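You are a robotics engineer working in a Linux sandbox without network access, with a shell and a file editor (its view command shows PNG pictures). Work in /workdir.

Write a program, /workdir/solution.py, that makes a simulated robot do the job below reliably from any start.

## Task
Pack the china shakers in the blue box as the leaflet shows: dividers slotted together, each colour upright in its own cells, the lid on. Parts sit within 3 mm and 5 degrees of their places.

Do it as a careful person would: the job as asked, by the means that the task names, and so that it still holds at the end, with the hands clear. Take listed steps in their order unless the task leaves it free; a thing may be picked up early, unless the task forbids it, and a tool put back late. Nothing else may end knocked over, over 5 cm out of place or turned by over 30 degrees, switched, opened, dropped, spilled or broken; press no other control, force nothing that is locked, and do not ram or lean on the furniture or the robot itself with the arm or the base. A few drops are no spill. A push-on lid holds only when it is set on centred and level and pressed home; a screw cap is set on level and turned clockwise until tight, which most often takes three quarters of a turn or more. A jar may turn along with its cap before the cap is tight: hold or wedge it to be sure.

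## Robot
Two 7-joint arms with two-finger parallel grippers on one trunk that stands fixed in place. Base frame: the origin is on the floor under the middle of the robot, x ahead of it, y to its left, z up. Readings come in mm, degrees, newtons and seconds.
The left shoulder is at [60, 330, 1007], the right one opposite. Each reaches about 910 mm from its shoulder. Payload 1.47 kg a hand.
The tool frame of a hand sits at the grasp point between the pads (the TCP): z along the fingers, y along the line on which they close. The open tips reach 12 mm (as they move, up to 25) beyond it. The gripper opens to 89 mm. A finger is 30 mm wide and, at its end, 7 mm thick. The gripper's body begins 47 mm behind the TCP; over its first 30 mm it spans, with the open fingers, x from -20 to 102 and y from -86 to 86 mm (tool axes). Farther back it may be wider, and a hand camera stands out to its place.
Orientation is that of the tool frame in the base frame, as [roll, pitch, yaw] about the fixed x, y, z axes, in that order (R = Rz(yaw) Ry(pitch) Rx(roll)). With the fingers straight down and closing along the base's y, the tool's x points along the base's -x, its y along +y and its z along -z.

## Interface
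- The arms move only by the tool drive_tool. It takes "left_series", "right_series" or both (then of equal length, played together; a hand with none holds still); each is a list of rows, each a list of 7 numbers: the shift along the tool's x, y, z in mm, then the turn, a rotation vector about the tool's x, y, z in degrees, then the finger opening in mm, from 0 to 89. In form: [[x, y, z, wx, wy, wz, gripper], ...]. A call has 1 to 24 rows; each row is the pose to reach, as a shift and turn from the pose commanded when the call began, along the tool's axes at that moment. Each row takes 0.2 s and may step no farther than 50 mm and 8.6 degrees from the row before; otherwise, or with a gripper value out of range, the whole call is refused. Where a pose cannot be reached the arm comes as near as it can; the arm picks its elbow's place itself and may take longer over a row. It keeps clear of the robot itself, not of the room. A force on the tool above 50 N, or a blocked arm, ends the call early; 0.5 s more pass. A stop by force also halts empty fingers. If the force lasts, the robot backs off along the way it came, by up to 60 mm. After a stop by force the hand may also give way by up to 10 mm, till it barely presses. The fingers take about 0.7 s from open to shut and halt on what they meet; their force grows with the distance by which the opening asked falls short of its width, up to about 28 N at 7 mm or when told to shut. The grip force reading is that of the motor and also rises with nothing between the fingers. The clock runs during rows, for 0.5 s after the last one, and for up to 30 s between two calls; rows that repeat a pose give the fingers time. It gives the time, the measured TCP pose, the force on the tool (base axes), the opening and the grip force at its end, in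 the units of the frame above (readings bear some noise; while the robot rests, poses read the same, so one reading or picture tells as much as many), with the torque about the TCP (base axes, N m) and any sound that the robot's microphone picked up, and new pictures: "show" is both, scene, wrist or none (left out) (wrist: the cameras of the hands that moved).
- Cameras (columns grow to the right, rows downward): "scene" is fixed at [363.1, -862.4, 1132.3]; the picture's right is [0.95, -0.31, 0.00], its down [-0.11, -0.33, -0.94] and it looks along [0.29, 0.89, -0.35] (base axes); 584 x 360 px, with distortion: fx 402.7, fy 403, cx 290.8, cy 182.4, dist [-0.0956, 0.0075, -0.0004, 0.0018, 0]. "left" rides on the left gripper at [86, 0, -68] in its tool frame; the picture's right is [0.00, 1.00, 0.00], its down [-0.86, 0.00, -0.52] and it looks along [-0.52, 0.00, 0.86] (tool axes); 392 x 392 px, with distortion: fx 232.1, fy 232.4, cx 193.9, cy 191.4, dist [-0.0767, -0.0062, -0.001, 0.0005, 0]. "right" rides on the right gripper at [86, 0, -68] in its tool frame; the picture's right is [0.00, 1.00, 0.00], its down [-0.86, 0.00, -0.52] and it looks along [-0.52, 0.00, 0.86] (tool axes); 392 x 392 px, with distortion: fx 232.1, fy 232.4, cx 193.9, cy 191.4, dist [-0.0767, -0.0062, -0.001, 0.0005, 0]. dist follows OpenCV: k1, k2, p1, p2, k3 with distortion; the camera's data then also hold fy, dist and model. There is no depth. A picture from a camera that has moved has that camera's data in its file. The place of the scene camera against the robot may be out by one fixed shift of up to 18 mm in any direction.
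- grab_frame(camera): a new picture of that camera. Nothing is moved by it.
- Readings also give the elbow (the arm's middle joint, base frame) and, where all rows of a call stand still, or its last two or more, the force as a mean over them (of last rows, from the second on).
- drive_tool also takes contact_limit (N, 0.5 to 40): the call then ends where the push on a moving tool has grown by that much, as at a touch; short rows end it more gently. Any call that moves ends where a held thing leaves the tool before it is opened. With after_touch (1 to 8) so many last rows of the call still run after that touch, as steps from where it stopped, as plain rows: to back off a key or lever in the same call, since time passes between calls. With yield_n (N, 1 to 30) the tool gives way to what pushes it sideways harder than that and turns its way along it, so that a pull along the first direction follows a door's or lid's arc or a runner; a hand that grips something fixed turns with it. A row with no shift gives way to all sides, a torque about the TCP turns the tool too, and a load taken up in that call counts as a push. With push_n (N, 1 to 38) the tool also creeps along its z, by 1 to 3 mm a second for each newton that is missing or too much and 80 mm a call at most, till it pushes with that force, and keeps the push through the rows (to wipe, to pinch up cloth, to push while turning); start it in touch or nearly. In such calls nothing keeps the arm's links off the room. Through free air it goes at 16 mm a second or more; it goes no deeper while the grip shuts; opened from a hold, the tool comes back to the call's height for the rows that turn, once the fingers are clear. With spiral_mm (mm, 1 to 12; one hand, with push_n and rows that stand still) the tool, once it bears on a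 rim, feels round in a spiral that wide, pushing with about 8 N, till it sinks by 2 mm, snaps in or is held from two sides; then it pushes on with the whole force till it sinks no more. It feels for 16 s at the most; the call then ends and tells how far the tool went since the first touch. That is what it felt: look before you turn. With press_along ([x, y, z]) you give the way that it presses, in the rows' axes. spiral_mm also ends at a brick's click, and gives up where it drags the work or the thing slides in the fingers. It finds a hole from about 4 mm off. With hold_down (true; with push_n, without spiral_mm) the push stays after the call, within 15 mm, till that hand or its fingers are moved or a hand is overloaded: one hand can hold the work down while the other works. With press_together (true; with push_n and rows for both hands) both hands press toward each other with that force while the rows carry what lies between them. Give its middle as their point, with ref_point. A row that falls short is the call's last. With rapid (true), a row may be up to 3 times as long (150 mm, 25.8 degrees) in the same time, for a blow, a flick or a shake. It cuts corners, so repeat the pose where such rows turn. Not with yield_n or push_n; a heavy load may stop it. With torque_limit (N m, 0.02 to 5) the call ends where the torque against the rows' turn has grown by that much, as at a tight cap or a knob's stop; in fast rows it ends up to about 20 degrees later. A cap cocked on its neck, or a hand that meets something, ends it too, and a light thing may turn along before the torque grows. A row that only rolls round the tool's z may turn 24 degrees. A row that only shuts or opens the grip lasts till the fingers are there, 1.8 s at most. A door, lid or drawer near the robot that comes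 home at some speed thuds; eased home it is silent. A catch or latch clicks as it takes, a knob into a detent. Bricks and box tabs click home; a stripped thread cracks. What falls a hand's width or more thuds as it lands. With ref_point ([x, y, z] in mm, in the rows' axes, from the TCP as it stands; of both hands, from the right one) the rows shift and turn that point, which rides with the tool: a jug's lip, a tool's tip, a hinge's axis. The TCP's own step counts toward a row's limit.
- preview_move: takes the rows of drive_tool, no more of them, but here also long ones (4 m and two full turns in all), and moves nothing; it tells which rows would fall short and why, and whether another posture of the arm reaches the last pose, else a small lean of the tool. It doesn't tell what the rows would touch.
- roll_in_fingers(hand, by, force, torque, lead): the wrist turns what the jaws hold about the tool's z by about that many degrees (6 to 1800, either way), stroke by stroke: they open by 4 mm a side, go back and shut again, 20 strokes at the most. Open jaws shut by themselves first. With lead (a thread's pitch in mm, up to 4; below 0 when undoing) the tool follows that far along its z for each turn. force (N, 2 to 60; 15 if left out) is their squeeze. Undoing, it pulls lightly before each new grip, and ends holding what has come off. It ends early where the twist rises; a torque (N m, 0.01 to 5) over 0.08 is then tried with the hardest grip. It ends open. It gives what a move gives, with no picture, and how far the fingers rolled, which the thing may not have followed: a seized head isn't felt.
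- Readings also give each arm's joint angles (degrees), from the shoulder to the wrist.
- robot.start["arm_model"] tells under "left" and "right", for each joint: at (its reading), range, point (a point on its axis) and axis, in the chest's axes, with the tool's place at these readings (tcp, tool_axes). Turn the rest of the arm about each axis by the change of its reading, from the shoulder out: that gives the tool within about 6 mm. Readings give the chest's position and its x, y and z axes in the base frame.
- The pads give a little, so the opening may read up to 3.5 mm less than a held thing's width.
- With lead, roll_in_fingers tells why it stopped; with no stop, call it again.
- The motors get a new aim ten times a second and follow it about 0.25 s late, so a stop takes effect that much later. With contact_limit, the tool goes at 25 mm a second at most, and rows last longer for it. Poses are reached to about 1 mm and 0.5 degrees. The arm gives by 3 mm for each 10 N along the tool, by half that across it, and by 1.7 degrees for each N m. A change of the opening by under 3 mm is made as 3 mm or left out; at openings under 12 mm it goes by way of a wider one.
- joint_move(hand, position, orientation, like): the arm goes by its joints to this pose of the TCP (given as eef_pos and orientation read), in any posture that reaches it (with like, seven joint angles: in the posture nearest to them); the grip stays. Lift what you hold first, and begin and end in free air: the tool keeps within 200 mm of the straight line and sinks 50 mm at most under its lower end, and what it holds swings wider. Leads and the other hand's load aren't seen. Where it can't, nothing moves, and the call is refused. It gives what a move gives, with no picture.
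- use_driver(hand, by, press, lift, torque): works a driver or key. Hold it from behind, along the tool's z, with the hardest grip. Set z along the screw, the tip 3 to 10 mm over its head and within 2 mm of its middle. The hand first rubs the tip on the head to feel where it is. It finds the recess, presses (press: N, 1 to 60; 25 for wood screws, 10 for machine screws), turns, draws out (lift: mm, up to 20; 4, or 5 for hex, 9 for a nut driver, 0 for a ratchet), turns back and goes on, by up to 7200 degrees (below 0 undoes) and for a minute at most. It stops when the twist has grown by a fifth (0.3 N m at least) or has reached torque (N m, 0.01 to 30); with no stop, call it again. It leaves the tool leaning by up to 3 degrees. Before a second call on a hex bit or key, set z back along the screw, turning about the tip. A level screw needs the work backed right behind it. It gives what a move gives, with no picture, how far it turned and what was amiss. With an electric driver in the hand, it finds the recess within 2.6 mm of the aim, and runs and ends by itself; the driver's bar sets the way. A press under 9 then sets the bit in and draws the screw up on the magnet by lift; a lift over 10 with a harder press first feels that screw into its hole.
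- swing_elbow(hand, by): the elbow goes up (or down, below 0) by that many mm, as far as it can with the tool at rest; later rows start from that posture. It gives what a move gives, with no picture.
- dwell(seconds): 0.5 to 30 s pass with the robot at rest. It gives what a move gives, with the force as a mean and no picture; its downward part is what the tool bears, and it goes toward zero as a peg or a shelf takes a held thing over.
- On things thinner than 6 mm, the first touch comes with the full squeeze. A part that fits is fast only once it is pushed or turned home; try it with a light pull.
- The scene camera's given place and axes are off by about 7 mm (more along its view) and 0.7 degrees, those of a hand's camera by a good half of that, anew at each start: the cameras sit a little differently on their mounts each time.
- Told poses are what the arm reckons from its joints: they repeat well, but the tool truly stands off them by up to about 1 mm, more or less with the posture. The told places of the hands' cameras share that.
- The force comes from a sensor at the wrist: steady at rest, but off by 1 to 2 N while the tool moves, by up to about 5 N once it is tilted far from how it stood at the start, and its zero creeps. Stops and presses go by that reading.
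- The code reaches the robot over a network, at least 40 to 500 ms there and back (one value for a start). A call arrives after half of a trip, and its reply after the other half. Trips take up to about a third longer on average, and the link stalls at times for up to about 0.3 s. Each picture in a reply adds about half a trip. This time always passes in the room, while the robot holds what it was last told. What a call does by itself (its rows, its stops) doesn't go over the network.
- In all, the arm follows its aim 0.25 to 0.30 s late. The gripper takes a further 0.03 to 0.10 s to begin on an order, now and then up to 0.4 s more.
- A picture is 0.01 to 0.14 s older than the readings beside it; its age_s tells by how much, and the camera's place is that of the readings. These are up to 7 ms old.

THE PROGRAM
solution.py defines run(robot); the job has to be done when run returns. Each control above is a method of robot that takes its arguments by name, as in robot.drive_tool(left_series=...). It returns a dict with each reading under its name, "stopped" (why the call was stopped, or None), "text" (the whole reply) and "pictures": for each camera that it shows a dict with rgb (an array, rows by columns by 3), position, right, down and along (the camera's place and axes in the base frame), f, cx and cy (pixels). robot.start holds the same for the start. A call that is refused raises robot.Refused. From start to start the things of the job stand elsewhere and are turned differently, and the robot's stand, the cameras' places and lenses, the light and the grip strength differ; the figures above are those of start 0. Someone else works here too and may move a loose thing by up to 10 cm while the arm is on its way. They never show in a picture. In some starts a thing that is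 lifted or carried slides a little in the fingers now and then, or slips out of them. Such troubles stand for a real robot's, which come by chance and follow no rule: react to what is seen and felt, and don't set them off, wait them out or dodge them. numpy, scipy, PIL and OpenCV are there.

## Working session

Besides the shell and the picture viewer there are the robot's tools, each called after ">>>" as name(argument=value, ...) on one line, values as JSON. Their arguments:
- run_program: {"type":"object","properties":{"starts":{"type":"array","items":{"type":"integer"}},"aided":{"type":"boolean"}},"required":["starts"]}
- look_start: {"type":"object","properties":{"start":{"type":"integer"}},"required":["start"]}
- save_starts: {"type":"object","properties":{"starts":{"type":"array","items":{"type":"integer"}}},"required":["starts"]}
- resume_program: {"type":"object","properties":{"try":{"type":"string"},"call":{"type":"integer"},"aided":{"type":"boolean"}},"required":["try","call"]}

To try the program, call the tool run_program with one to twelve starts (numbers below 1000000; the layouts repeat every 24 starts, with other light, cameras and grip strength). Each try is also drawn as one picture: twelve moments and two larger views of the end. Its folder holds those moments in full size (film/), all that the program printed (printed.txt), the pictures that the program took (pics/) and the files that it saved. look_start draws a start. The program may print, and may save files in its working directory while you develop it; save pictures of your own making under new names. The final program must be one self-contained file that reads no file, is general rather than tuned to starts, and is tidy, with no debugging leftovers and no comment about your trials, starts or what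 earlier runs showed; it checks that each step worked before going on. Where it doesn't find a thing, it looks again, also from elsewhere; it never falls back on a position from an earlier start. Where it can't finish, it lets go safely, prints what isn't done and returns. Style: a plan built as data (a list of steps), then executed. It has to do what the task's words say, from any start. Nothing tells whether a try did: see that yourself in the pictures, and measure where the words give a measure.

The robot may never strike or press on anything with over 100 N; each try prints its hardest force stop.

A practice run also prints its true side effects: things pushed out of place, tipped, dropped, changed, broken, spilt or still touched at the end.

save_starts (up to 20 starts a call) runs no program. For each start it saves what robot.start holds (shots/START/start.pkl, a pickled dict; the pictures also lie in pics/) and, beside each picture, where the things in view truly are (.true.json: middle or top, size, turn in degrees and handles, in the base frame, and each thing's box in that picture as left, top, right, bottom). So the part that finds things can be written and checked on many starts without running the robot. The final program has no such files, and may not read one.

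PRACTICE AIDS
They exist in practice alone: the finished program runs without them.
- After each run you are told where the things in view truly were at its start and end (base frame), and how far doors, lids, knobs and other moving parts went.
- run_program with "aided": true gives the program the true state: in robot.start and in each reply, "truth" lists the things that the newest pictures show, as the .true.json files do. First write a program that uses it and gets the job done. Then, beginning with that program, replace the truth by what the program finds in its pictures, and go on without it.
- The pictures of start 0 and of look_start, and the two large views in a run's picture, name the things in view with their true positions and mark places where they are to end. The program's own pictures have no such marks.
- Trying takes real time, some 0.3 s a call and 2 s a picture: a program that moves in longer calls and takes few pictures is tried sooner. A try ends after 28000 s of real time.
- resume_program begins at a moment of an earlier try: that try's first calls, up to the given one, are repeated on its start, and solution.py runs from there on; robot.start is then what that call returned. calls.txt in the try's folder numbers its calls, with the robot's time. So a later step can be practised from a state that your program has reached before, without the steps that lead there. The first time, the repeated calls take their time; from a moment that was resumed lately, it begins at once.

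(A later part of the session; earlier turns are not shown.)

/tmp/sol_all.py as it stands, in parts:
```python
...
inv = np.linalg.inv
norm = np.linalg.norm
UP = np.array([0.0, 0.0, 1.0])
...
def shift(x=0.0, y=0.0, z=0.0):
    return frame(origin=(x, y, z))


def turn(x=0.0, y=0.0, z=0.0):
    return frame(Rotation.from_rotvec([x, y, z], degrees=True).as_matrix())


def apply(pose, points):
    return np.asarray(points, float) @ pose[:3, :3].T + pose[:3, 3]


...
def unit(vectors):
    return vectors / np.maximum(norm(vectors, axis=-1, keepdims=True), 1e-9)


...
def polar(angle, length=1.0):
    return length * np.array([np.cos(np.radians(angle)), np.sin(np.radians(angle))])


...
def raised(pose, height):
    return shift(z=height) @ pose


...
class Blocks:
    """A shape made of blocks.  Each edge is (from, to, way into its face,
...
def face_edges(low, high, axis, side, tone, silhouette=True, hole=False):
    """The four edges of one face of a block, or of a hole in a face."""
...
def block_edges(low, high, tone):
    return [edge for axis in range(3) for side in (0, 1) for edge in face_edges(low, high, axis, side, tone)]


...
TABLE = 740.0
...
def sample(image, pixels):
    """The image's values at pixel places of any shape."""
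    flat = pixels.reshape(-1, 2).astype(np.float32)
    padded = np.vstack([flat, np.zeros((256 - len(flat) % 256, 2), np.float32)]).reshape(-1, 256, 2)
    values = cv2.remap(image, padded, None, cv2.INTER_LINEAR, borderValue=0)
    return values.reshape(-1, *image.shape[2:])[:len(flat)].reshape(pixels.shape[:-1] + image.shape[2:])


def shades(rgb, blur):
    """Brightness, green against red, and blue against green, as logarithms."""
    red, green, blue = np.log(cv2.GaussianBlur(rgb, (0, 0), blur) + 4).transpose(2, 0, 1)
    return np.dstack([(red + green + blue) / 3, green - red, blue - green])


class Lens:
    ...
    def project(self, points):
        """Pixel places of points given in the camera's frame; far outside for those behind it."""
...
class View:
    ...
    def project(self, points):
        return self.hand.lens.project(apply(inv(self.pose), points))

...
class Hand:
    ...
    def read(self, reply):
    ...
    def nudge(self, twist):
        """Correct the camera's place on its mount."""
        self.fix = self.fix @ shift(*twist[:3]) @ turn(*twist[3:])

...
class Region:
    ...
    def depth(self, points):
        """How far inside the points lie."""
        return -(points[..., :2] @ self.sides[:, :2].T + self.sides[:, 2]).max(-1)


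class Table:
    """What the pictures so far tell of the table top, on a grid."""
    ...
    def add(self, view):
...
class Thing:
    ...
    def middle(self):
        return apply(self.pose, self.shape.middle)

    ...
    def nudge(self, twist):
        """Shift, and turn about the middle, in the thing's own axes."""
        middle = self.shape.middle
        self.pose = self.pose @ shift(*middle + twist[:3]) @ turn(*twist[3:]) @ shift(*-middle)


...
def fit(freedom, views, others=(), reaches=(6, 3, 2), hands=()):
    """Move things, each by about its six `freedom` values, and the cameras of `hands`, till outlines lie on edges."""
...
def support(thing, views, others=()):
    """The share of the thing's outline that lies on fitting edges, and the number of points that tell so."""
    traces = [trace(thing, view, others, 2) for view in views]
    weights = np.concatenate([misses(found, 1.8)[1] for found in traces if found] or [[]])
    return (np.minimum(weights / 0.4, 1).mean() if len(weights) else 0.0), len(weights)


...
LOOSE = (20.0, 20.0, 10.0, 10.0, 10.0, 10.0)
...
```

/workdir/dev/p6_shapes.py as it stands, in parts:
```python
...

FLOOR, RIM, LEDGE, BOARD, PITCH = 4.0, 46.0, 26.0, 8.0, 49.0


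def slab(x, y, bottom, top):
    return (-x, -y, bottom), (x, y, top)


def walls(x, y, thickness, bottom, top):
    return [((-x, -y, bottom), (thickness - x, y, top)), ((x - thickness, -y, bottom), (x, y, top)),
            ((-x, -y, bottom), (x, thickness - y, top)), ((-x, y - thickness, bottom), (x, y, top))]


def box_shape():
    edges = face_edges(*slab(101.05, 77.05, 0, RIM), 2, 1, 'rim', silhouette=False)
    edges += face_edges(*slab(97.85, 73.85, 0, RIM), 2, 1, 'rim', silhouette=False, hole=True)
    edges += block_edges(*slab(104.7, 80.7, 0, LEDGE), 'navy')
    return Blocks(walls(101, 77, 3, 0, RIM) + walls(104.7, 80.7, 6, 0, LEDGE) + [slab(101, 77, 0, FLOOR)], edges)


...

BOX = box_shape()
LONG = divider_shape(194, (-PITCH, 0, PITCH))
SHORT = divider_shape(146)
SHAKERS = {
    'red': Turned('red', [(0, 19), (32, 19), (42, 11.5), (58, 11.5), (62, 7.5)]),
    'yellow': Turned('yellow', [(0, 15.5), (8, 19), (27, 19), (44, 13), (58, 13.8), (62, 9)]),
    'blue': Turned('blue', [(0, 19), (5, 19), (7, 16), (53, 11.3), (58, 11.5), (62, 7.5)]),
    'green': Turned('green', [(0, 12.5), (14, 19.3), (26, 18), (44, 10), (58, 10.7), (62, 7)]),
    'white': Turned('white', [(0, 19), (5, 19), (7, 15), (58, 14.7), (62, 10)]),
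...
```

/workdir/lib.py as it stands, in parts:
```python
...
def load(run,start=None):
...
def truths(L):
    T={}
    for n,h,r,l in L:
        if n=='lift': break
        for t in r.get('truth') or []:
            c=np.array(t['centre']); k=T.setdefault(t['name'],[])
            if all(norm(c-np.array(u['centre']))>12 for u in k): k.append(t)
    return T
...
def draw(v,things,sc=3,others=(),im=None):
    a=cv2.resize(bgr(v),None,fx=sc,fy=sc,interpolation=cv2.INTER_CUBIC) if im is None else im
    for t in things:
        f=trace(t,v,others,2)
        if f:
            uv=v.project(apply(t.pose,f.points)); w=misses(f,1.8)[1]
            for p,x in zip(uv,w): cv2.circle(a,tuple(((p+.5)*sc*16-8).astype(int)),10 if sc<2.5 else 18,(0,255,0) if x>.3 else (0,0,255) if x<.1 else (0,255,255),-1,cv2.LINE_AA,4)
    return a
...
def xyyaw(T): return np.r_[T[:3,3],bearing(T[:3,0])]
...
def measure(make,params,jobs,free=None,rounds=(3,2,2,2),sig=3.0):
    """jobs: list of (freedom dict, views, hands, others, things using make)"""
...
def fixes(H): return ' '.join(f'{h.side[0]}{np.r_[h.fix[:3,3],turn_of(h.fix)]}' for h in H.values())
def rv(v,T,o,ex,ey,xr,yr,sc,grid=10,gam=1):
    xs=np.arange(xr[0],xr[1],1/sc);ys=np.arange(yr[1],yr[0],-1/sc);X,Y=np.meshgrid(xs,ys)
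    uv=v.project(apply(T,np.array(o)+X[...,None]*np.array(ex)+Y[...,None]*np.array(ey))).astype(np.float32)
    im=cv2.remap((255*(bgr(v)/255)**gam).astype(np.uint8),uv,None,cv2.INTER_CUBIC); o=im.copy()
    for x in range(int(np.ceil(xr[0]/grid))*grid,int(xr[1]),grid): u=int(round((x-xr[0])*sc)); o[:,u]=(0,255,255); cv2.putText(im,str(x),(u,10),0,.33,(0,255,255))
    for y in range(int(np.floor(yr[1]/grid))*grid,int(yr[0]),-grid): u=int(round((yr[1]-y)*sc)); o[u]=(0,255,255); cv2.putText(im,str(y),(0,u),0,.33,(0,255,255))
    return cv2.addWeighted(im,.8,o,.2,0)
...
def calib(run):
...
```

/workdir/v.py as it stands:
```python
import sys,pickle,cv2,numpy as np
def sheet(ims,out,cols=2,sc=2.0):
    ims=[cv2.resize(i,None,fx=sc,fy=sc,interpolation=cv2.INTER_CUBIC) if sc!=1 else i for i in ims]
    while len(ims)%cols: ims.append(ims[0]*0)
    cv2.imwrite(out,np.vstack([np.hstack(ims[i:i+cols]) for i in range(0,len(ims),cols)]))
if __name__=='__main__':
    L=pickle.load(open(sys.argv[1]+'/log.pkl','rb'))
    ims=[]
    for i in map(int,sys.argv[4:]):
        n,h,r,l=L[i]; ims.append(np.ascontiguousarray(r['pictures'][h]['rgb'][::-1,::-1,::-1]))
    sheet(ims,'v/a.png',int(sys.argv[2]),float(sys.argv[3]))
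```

View /workdir/v/a.png

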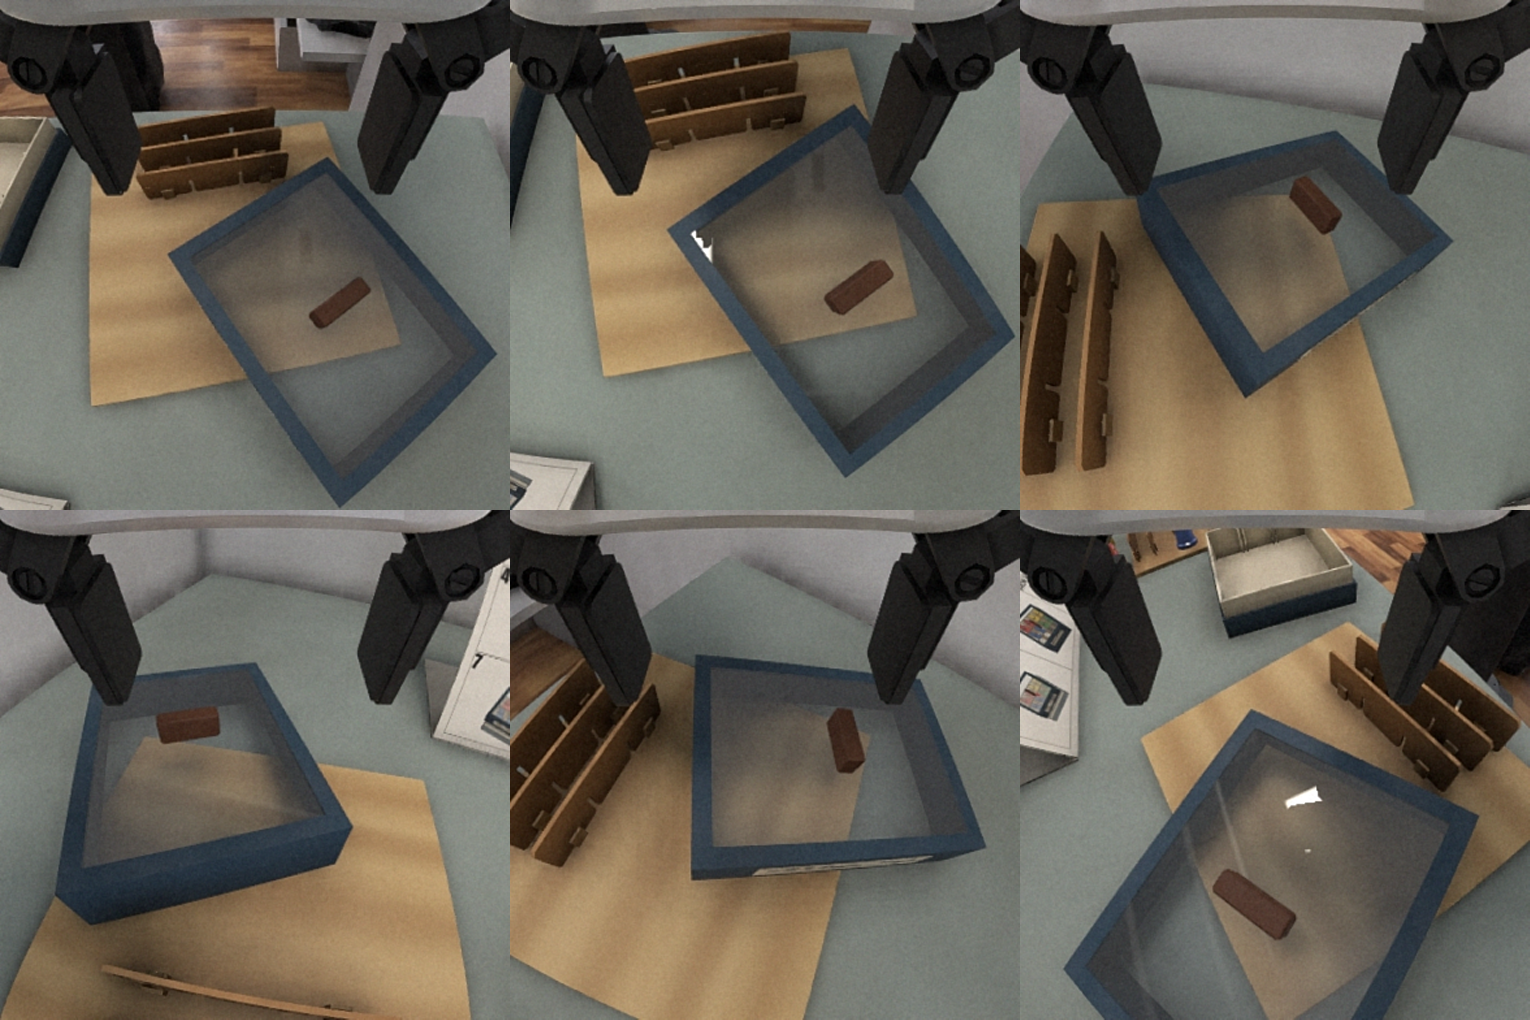

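```bash
cd /workdir; cat >> dev/p6_shapes.py <<'E'


def lid_shape(x=104.7, y=80.7, top=44.0, border=13.0, tab_x=6.0, tab_y=22.0, tab_top=20.0):
    edges = block_edges(*slab(x, y, 0, top), 'navy')
    edges += face_edges(*slab(x - border, y - border, 0, top), 2, 1, 'navy', silhouette=False, hole=True)
    tab = slab(tab_x, tab_y, top, top + tab_top)
    return Blocks(walls(x, y, border, top - 2, top) + walls(x, y, 3, 0, top) + [tab], edges + block_edges(*tab, 'tab'))


LID = lid_shape()
E
cat > dev/p7_find.py <<'E'


# --------------------------------------------------------------------------
# Finding things
# --------------------------------------------------------------------------

class Plan:
    """Pictures laid onto level planes: what lies in a plane falls on the same spot in all of them."""

    def __init__(self, views, low, high, step=2.5):
        self.views, self.step = views, step
        self.xy = np.dstack(np.meshgrid(*[np.arange(a, b, step) for a, b in zip(low, high)], indexing='ij'))
        self.planes = {}

    def plane(self, height):
        if height not in self.planes:
            points = np.dstack([self.xy, np.full(self.xy.shape[:2], TABLE + height)])
            self.planes[height] = []
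            for view in self.views:
                pixels = view.project(points).astype(np.float32)
                weights = sample(view.open, pixels) / (1 + (norm(points - view.eye, axis=2) / 400) ** 4)
                self.planes[height].append((view, pixels, weights.astype(np.float32)))
        return self.planes[height]

    def mean(self, height, picture):
        layers = self.plane(height)
        return (sum(weights * picture(view, pixels) for view, pixels, weights in layers)
                / (sum(weights for _, _, weights in layers) + 0.05))

    def tone(self, name, height):
        return self.mean(height, lambda view, pixels: sample(view.tone(name), pixels))

    def matches(self, pattern, count, spacing, turn_step=3):
        """The best places and yaws for a pattern: rows of (plan, weight, outer half sizes, inner half sizes)."""
        size = int(max(norm(outer) for _, _, outer, _ in pattern) / self.step) + 1
        x, y = np.mgrid[-size:size + 1, -size:size + 1] * self.step
        best, yaws = np.full(self.xy.shape[:2], -np.inf), np.zeros(self.xy.shape[:2])
        for yaw in np.arange(0, 180, turn_step):
            cos, sin = polar(yaw)
            along, across = np.abs(cos * x + sin * y), np.abs(cos * y - sin * x)
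            score = 0
            for plan, weight, outer, inner in pattern:
                large, small = ((np.minimum(a - along, b - across) / self.step + 0.5).clip(0, 1) for a, b in (outer, inner))
                band = (large - small * any(inner)).astype(np.float32)
                score = score + weight * cv2.filter2D(plan, -1, band / band.sum(), borderType=cv2.BORDER_CONSTANT)
            yaws[score > best] = yaw
            best = np.maximum(best, score)
        return [(best[spot], shift(*self.xy[spot], TABLE) @ turn(z=yaws[spot]))
                for spot in peaks(best, count, spacing / self.step)]


def peaks(scores, count, spacing):
    """Indices of the highest local maxima."""
    tops = np.argwhere((scores == ndimage.maximum_filter(scores, 2 * int(spacing) + 1)) & (scores > 0.05))
    return [tuple(top) for top in tops[np.argsort(-scores[tuple(tops.T)])[:count]]]


def box_guesses(plan):
    cream, navy = plan.tone('cream', RIM), plan.tone('navy', LEDGE / 2)
    pattern = [(cream, 1, (101, 77), (91, 67)), (cream, -1, (115, 91), (104, 80)), (navy, 1, (108, 84), (101, 77))]
    return [(score, Thing('box', BOX, pose)) for score, pose in plan.matches(pattern, 3, 40)]


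def lid_guesses(plan):
    navy, tab = plan.tone('navy', 49), plan.tone('tab', 60)
    pattern = [(navy, 1, (105, 81), (92, 68)), (navy, -0.5, (120, 96), (108, 84)), (navy, -0.5, (89, 65), (77, 53)),
               (tab, 0.5, (6, 22), (0, 0))]
    return [(score, Thing('lid', LID, raised(pose, BOARD / 2))) for score, pose in plan.matches(pattern, 3, 40)]
E
cat >> lib.py <<'E'
def cal(run):
    import os
    f=f'/tmp/cal_{run}.pkl'
    if not os.path.exists(f):
        H,V,L,T,box=calib(run); pickle.dump(({s:h.fix for s,h in H.items()},{i:v.told for i,v in V.items()},box.pose),open(f,'wb'))
    H,V,L=load(run); fx,told,bp=pickle.load(open(f,'rb'))
    for s in H: H[s].fix=fx[s]
    for i in V: V[i].told=told[i]
    return H,V,L,truths(L),Thing('box',BOX,bp)
RUNS=[f'010_start{n}' for n in range(24,36)]
def survey(V): return [v for v in V.values() if v.name in('survey','box','start')]
E
cat > t.py <<'E'
from lib import *
for r in RUNS:
    H,V,L,T,box=cal(r); vs=survey(V); t=time.time()
    plan=Plan(vs,(200,-600),(1000,900))
    print(r,xyyaw(box.pose),[(round(s,2),xyyaw(b.pose)) for s,b in box_guesses(plan)][:2])
    g=lid_guesses(plan); print('   ',[(round(s,2),xyyaw(b.pose)) for s,b in g][:2],time.time()-t)
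    lid=g[0][1]; fit({lid:LOOSE},vs,reaches=(8,5,3,2)); print('   ',xyyaw(lid.pose),lid.tilt,support(lid,vs))
E
time python t.py
```

```text
010_start24 [685.  63. 740.  86.] [(np.float64(0.92), array([685. ,  62.5, 740. ,  87. ])), (np.float64(0.52), array([792.5, 465. , 740. , 108. ]))]
    [(np.float64(0.82), array([785., 455., 744., 105.])), (np.float64(0.37), array([335. , 182.5, 744. , 168. ]))] 6.307798385620117
    [780.88 452.87 751.32 106.25] 4.365548569867382 (np.float64(0.8324943555065749), 1869)
010_start25 [639.  73. 740.  15.] [(np.float64(1.02), array([640. ,  72.5, 740. ,  15. ])), (np.float64(0.56), array([750. , 357.5, 740. ,  93. ]))]
    [(np.float64(0.87), array([737.5, 345. , 744. ,  93. ])), (np.float64(0.44), array([ 352.5, -302.5,  744. ,    0. ]))] 6.112989664077759
    [737.79 344.7  750.23  93.05] 0.5752465001368446 (np.float64(0.7853363654299073), 2405)
010_start26 [465. 467. 740. 159.] [(np.float64(0.99), array([465. , 467.5, 740. , 159. ])), (np.float64(0.57), array([287.5, 720. , 740. , 132. ]))]
    [(np.float64(0.74), array([307.5, 717.5, 744. , 132. ])), (np.float64(0.39), array([ 547.5, -205. ,  744. ,   45. ]))] 5.9144463539123535
    [306.19 716.99 750.55 131.58] 0.7610701740942402 (np.float64(0.8357432920644016), 2742)
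010_start27 [647.  79. 740.  92.] [(np.float64(0.94), array([647.5,  77.5, 740. ,  93. ])), (np.float64(0.59), array([797.5, 362.5, 740. ,  96. ]))]
    [(np.float64(0.73), array([787.5, 350. , 744. ,  96. ])), (np.float64(0.38), array([245., 180., 744.,  90.]))] 6.221042156219482
    [784.85 351.   749.66  95.53] 2.76775815863235 (np.float64(0.8250465851211582), 2268)
010_start28 [ 637.   84.  740. -165.] [(np.float64(0.98), array([637.5,  85. , 740. ,  15. ])), (np.float64(0.5), array([772.5, 450. , 740. ,  12. ]))]
    [(np.float64(0.93), array([762.5, 432.5, 744. ,  12. ])), (np.float64(0.44), array([ 272.5, -472.5,  744. ,  120. ]))] 5.914634466171265
    [762.29 431.65 751.07  12.62] 0.7937754335187336 (np.float64(0.7375333431645571), 2239)
010_start29 [656.  80. 740. -30.] [(np.float64(0.98), array([655.,  80., 740., 150.])), (np.float64(0.48), array([780. , 357.5, 740. , 174. ]))]
    [(np.float64(0.89), array([765., 345., 744., 177.])), (np.float64(0.45), array([ 347.5, -235. ,  744. ,    0. ]))] 6.035775661468506
    [763.69 345.32 751.07 177.97] 0.6279943099941703 (np.float64(0.7947987745145658), 2764)
010_start30 [711.  89. 740.  81.] [(np.float64(0.98), array([710.,  90., 740.,  81.])), (np.float64(0.57), array([772.5, 447.5, 740. ,  12. ]))]
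    [(np.float64(1.07), array([765., 430., 744.,  12.])), (np.float64(0.43), array([ 287.5, -417.5,  744. ,   39. ]))] 5.849679470062256
    [762.97 429.24 751.24  12.16] 0.8093171573626191 (np.float64(0.7997677650051613), 2184)
010_start31 [658.  72. 740. -41.] [(np.float64(0.95), array([657.5,  72.5, 740. , 138. ])), (np.float64(0.59), array([720. , 382.5, 740. ,  93. ]))]
    [(np.float64(0.75), array([710., 370., 744.,  93.])), (np.float64(0.4), array([ 305. , -192.5,  744. ,    6. ]))] 5.575132608413696
    [708.96 369.1  750.66  93.22] 0.5546597411683155 (np.float64(0.7608020662182498), 2514)
010_start32 [635.  94. 740. 122.] [(np.float64(0.71), array([635. ,  92.5, 740. , 123. ])), (np.float64(0.53), array([782.5, 457.5, 740. ,  51. ]))]
    [(np.float64(0.52), array([747.5, 435. , 744. ,  48. ])), (np.float64(0.42), array([ 342.5, -230. ,  744. ,  159. ]))] 5.2710254192352295
    [756.84 445.59 749.62  47.18] 0.3458399045784222 (np.float64(0.778364006427455), 545)
010_start33 [635.  79. 740.  93.] [(np.float64(1.0), array([635.,  80., 740.,  93.])), (np.float64(0.53), array([745. , 392.5, 740. ,  93. ]))]
    [(np.float64(0.76), array([732.5, 380. , 744. ,  93. ])), (np.float64(0.45), array([ 332.5, -280. ,  744. ,  174. ]))] 6.148463726043701
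    [731.78 378.59 751.18  93.46] 0.7249522378392795 (np.float64(0.7074134492719739), 2494)
010_start34 [704.  62. 740. -65.] [(np.float64(1.02), array([705. ,  62.5, 740. , 114. ])), (np.float64(0.64), array([742.5, 375. , 740. ,  93. ]))]
    [(np.float64(0.9), array([732.5, 362.5, 744. ,  93. ])), (np.float64(0.46), array([ 347.5, -295. ,  744. ,    0. ]))] 6.210488557815552
    [731.57 360.36 751.05  94.16] 0.7239778790813234 (np.float64(0.8275844131598618), 2495)
010_start35 [644. 158. 740. -86.] [(np.float64(0.97), array([645. , 157.5, 740. ,  93. ])), (np.float64(0.56), array([775. , 402.5, 740. ,   6. ]))]
    [(np.float64(0.92), array([767.5, 387.5, 744. ,   6. ])), (np.float64(0.42), array([302.5, 252.5, 744. , 159. ]))] 6.506143808364868
    [765.47 386.83 751.22   6.56] 0.5813330210692846 (np.float64(0.8061144569594788), 2641)
real	1m32.679s
user	1m32.194s
sys	0m1.600s
```

```bash
cd /workdir; cat > t.py <<'E'
from lib import *
import pickle
LIDS={24:(780.88,452.87,106.25),25:(737.79,344.7,93.05),26:(306.19,716.99,131.58),27:(784.85,351,95.53),28:(762.29,431.65,12.62),29:(763.69,345.32,177.97),30:(762.97,429.24,12.16),31:(708.96,369.1,93.22),33:(731.78,378.59,93.46),34:(731.57,360.36,94.16),35:(765.47,386.83,6.56)}
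jobs=[]
for n in (25,26,28,29,30,31,33,34):
    H,V,L,T,box=cal(f'010_start{n}'); x,y,a=LIDS[n]
    lid=Thing('lid',LID,shift(x,y,749)@turn(z=a)); vs=[v for v in survey(V) if v.hand.side=='left' and norm(v.eye-lid.middle)<480]
    jobs.append(({lid:LOOSE},vs,[],[],[lid]))
H,V,L=load('007_start13'); vs=[V[i] for i in range(31,38)]
lid=lid_guesses(Plan(vs,(500,100),(1000,700)))[0][1]
fit({lid:LOOSE},vs+[V[-1]],reaches=(12,8,5,3,2),hands=[H['left']]); print(xyyaw(lid.pose),lid.tilt,fixes(H))
jobs.append(({lid:LOOSE},vs+[V[-1]],[H['left']],[],[lid]))
p=measure(lid_shape,dict(x=104.7,y=80.7,top=46.,border=13.,tab_x=6.,tab_y=22.,tab_top=20.),jobs,rounds=(4,3,2,2,2))
for j in jobs: l=j[4][0]; print(xyyaw(l.pose),round(l.tilt,2),support(l,j[1]))
sheet([draw(v,[lid],2) for v in vs[:6]],'v/a.png',3,.7)
E
time python t.py
```

```text
[746.29 487.71 751.23  35.18] 3.609383904949587 l[-2.48 -3.36 -2.87 -0.22 -0.15  0.24] r[0. 0. 0. 0. 0. 0.]
{'x': 104.94, 'y': 80.99, 'top': 46.64, 'border': 12.12, 'tab_x': 6.29, 'tab_y': 21.18, 'tab_top': 19.48} sd [0.06 0.05 0.22 0.06 0.14 0.18 0.35] rms 0.2856713436851631
[737.85 344.79 747.79  93.09] 0.1 (np.float64(0.8278337090977685), 1475)
[306.22 717.03 748.13 131.69] 0.05 (np.float64(0.8725770295920472), 2221)
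[762.34 431.86 748.13  12.55] 0.09 (np.float64(0.832901815413321), 1575)
[763.7  345.49 748.08 178.02] 0.2 (np.float64(0.849034301183516), 1872)
[763.13 429.26 748.47  12.14] 0.2 (np.float64(0.8745671885306933), 1715)
[709.2  369.23 748.23  93.26] 0.09 (np.float64(0.8545468288422025), 1712)
[731.67 378.86 747.66  93.44] 0.14 (np.float64(0.7479893578911972), 1494)
[731.32 360.73 748.32  94.13] 0.1 (np.float64(0.8653537995538109), 1736)
[746.6  487.95 747.88  35.24] 3.91 (np.float64(0.923348272290899), 1927)
real	0m10.197s
user	0m9.522s
sys	0m0.761s
```

View /workdir/v/a.png

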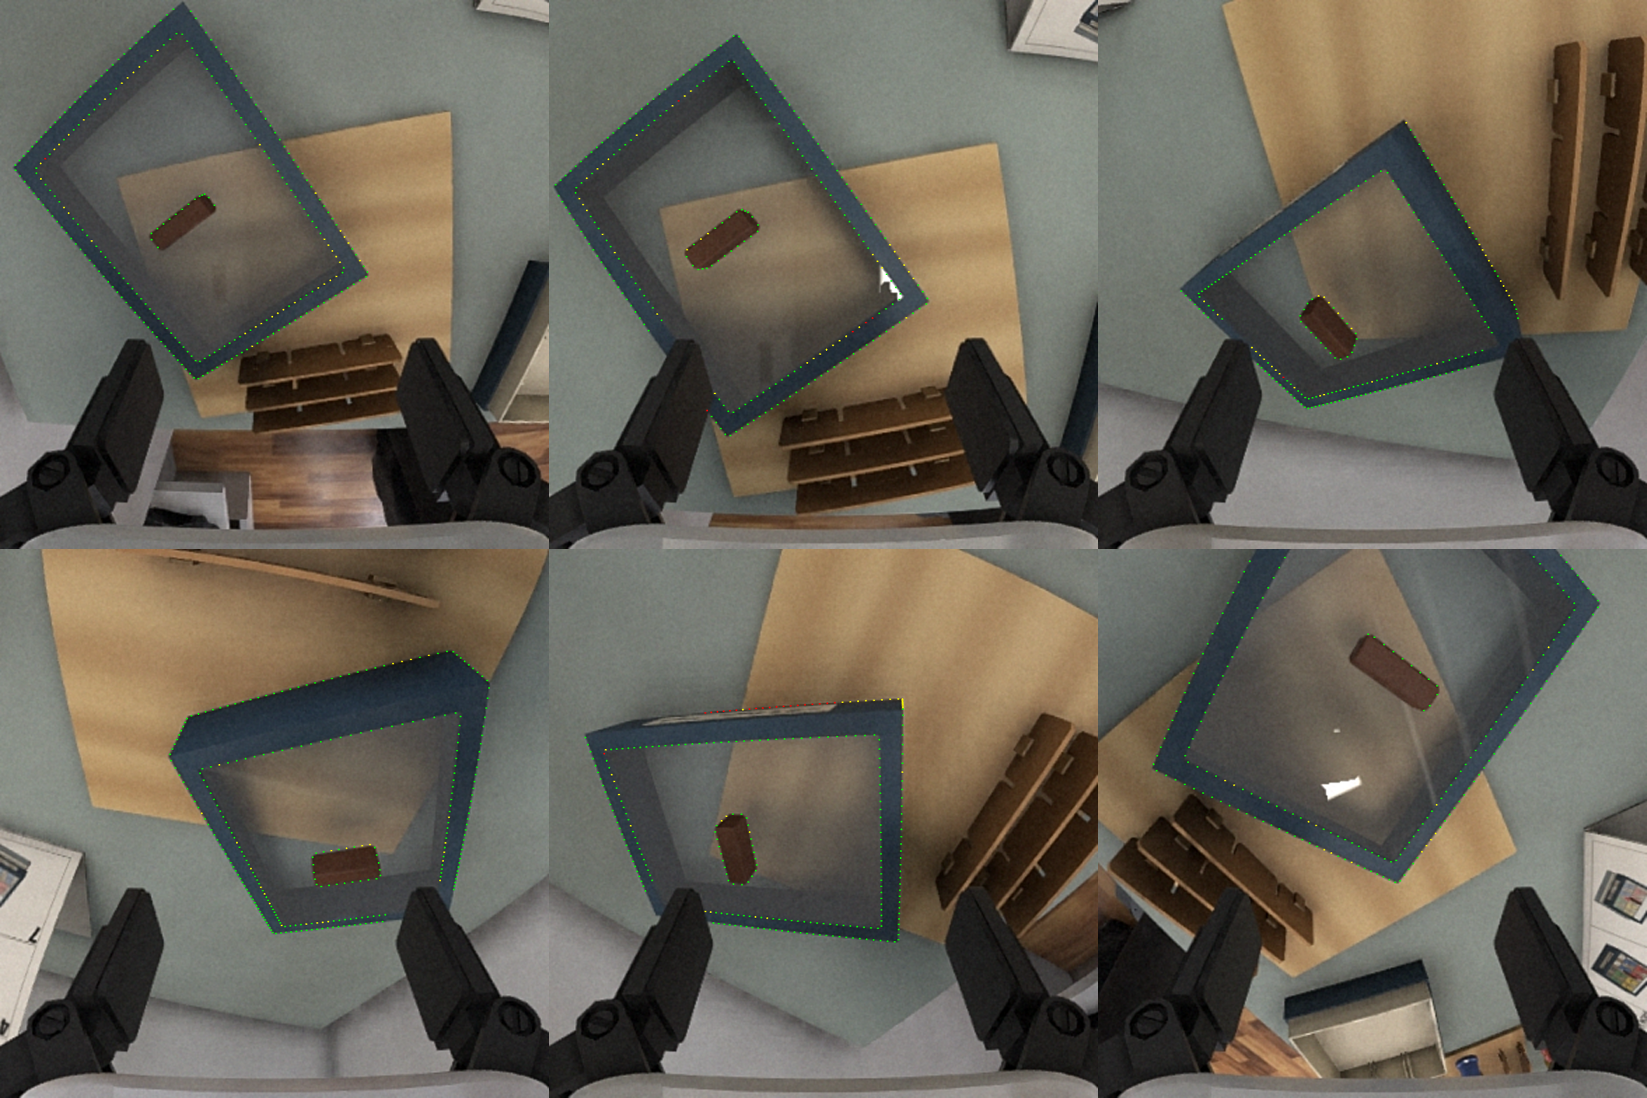

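```bash
cd /workdir; python - <<'E'
import re
s=open('dev/p6_shapes.py').read()
i=s.index('def lid_shape')
s=s[:i].rstrip()+'\n'
s=s.replace("BOX = box_shape()\n",'''def lid_shape():
    tab = slab(6.3, 21.2, LID_TOP, TAB_TOP)
    edges = block_edges(*slab(105, 81, 0, LID_TOP), 'navy') + block_edges(*tab, 'tab')
    edges += face_edges(*slab(92.85, 68.85, 0, LID_TOP), 2, 1, 'navy', silhouette=False, hole=True)
    return Blocks(walls(105, 81, 12, LID_TOP - 2, LID_TOP) + walls(105, 81, 3, 0, LID_TOP) + [tab], edges)


BOX = box_shape()
LID = lid_shape()
''')
s=s.replace("FLOOR, RIM, LEDGE, BOARD, PITCH = 4.0, 46.0, 26.0, 8.0, 49.0","FLOOR, RIM, LEDGE, BOARD, PITCH = 4.0, 46.0, 26.0, 8.0, 49.0\nLID_TOP, TAB_TOP = 46.7, 66.2")
open('dev/p6_shapes.py','w').write(s)
E
cat > t.py <<'E'
from lib import *
H,V,L=load('007_start13')
H['left'].nudge(np.array([-2.48,-3.36,-2.87,-0.22,-0.15,0.24]))
ims=[]
for k,c in enumerate(SHAKERS):
    v=V[4*k+3]; h=H['right']; h.read(L[4*k+2][3]); P=h.pose
    s=Thing(c,SHAKERS[c],shift(*P[:3,3]-UP*71))
    fit({s:LOOSE},[v],reaches=(12,8,5,3,2))
    e=apply(inv(s.pose),v.eye); print(c,support(s,[v]),e,s.tilt)
    ex=unit(np.cross(UP,e)); im=rv(v,s.pose,(0,0,0),ex,UP,(-26,26),(-6,70),7,grid=5,gam=.7)
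    for z,r in zip(s.shape.z,s.shape.r):
        for q in (-1,1): cv2.circle(im,(int((q*r+26)*7),int((70-z)*7)),2,(255,0,255),-1)
    ims.append(im)
sheet(ims,'v/a.png',3,1)
E
time python t.py
```

```text
red (np.float64(0.15188356937501726), 106) [  5.24 118.98  17.81] 4.253510028942642
yellow (np.float64(0.4823274812103247), 102) [  3.57 127.36  29.03] 0.4387357992194693
blue (np.float64(0.5575139003398617), 106) [  1.83 128.19  28.67] 0.5072662409540168
green (np.float64(0.5769232970446367), 104) [  5.4  127.09  25.36] 1.424470690126879
white (np.float64(0.6655562284902791), 106) [ 10.63 127.84  30.31] 1.1267614602536384
black (np.float64(0.8566766607912354), 102) [  0.63 128.73  28.99] 0.6156002671140195
real	0m1.264s
user	0m1.290s
sys	0m0.176s
```

View /workdir/v/a.png

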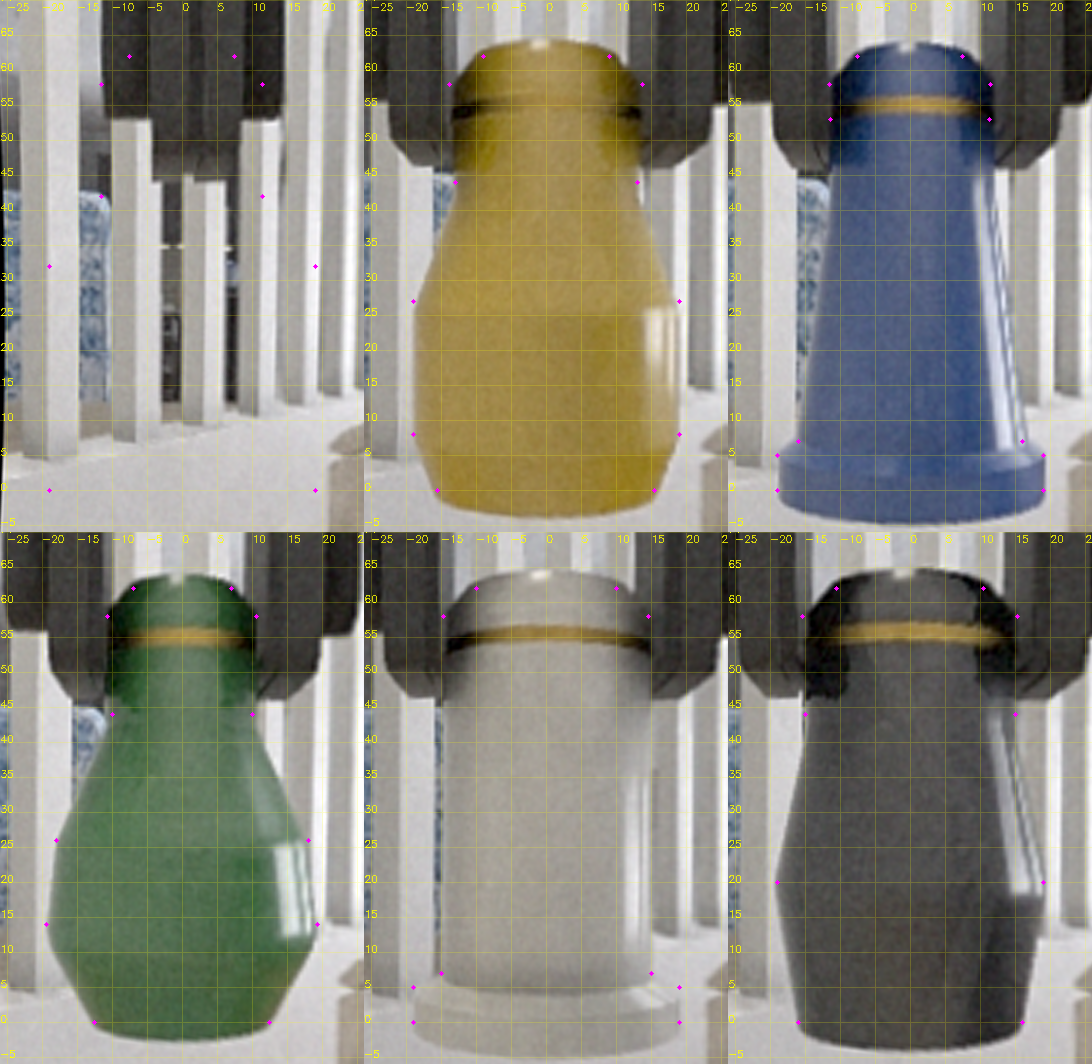

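```bash
cd /workdir; cat >> dev/p7_find.py <<'E'


def divider_guesses(plan, name):
    """Dividers that stand on a board: the light crest lies between darker strips."""
    shape = SHAPES[name]
    half = shape.high[0, 0]
    light = plan.mean(BOARD + 40, lambda view, pixels: sample(view.shades[..., 0], pixels))
    card = plan.tone('card', BOARD + 24)
    pattern = [(light, 1, (half, 1.5), (0, 0)), (light, -1, (half, 6), (half, 2.5)),
               (card, 0.5, (half, 2), (0, 0)), (card, -0.5, (half + 15, 2), (half + 3, 2))]
    return [(score, Thing(name, shape, raised(pose, BOARD))) for score, pose in plan.matches(pattern, 8, 14, 1.5)]


@functools.lru_cache(None)
def resting_poses(name):
    """Ways in which a shaker may stand, lean or lie, with its middle over the origin and its lowest point at 0."""
    shape = SHAPES[name]
    poses = [turn(z=heading) @ turn(y=tilt) @ shift(*-shape.middle)
             for tilt, count in ((0, 1), (20, 6), (58, 12), (95, 18)) for heading in np.arange(count) * 360 / count]
    return np.array([raised(pose, -apply(pose, shape.skin(8))[:, 2].min()) for pose in poses])


def shaker_guesses(plan, name, levels=(0, BOARD)):
    """Spots that have the shaker's colour from all sides, each with the poses that fill it best."""
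    shape, rise = SHAPES[name], 8
    volume = np.dstack([plan.tone(name, height) for height in range(0, max(levels) + 73, rise)])
    smooth = ndimage.gaussian_filter(volume, (8 / plan.step, 8 / plan.step, 1))
    fill = (smooth - 0.7 * ndimage.gaussian_filter(volume, (25 / plan.step, 25 / plan.step, 1)))[..., 2:-2].max(2)
    skin = shape.skin(15)
    inner, outer = (shape.middle + (skin - shape.middle) * scale for scale in ((0.7, 0.7, 0.85), (1.4, 1.4, 1.2)))
    offsets = np.array([(x, y, z) for x in range(-12, 13, 4) for y in range(-12, 13, 4) for z in levels])
    poses, guesses = resting_poses(name), []
    for spot in peaks(fill, 6, 22 / plan.step):
        def share(points):
            places = (points @ poses[:, :3, :3].transpose(0, 2, 1) + poses[:, None, :3, 3])[:, None] + offsets[:, None]
            cells = places / (plan.step, plan.step, rise) + (*spot, 0)
            return ndimage.map_coordinates(volume, np.moveaxis(cells, -1, 0), order=1, mode='nearest').mean(2)
        scores = share(inner) - 0.7 * share(outer)
        for k in {0, *np.argsort(-scores.max(1))[:2]}:
            place = np.r_[plan.xy[spot], TABLE] + offsets[scores[k].argmax()]
            guesses.append((scores[k].max(), Thing(name, shape, shift(*place) @ poses[k])))
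    return sorted(guesses, key=lambda guess: -guess[0])
E
cat >> dev/p6_shapes.py <<'E'
SHAPES = {'box': BOX, 'lid': LID, 'long divider': LONG, 'short divider': SHORT, **SHAKERS}
E
cat > t.py <<'E'
from lib import *
def tr(T,name):
    return [t for k in T if k.startswith(name) and 'box' not in k for t in T[k]]
for r in RUNS[int(sys.argv[1])::2]:
    H,V,L,T,box=cal(r); vs=survey(V); t=time.time()
    table=Table(list(H.values()))
    for v in vs: table.add(v)
    pts=table.grid[table.top.depth(table.grid)>-20]; lo,hi=pts.min(0)[:2],pts.max(0)[:2]
    plan=Plan(vs,lo,hi,2.)
    print(r,lo,hi)
    for name in ('long divider','short divider'):
        g=divider_guesses(plan,name)
        print('  ',name,' '.join(f"{s:.2f}({min(norm(d.middle-u['centre']) for u in tr(T,name)):.0f})" for s,d in g))
    t1=time.time()
    plan=Plan(vs,lo,hi,4.)
    for name in SHAKERS:
        g=shaker_guesses(plan,name); U=tr(T,name)
        def d(x):
            if not U: return f'{x.middle.round()} {x.tilt:.0f}'
            u=min(U,key=lambda u:norm(x.middle-u['centre'])); return f"{norm(x.middle-u['centre']):.0f},{x.tilt:.0f}/{u['tilt']:.0f}"
        print('  ',name,' '.join(f"{s:.2f}({d(x)})" for s,x in g[:9] if s>.12))
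    print(t1-t,time.time()-t1)
E
(python t.py 0 > /tmp/o0 & python t.py 1 > /tmp/o1; wait); cut -c1-260 /tmp/o0; cut -c1-260 /tmp/o1 | head -30
```

```text
010_start24 [ 490. -590.] [1090.  740.]
   long divider 0.57(623) 0.50(3) 0.49(617) 0.49(633) 0.48(2) 0.47(642) 0.25(37) 0.25(330)
   short divider 0.64(1) 0.57(1) 0.54(1) 0.38(600) 0.35(613) 0.33(665) 0.29(624) 0.28(434)
010_start25 [ 470. -570.] [1090.  740.]
   long divider 0.58(598) 0.54(602) 0.53(4) 0.44(4) 0.42(602) 0.28(246) 0.27(393) 0.25(358)
   short divider 0.58(2) 0.53(1) 0.45(3) 0.41(576) 0.38(624) 0.32(305) 0.31(617) 0.29(569)Traceback (most recent call last):
  File "/workdir/t.py", line 17, in <module>
    g=shaker_guesses(plan,name); U=tr(T,name)
  File "/tmp/sol_all.py", line 906, in shaker_guesses
    volume = np.dstack([plan.tone(name, height) for height in range(0, max(levels) + 73, rise)])
                                                              ~~~~~^^^^^^^^^^^^^^^^^^^^^^^^^^^
TypeError: 'float' object cannot be interpreted as an integer
Traceback (most recent call last):
  File "/workdir/t.py", line 17, in <module>
    g=shaker_guesses(plan,name); U=tr(T,name)
  File "/tmp/sol_all.py", line 906, in shaker_guesses
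    volume = np.dstack([plan.tone(name, height) for height in range(0, max(levels) + 73, rise)])
                                                              ~~~~~^^^^^^^^^^^^^^^^^^^^^^^^^^^
TypeError: 'float' object cannot be interpreted as an integer
```

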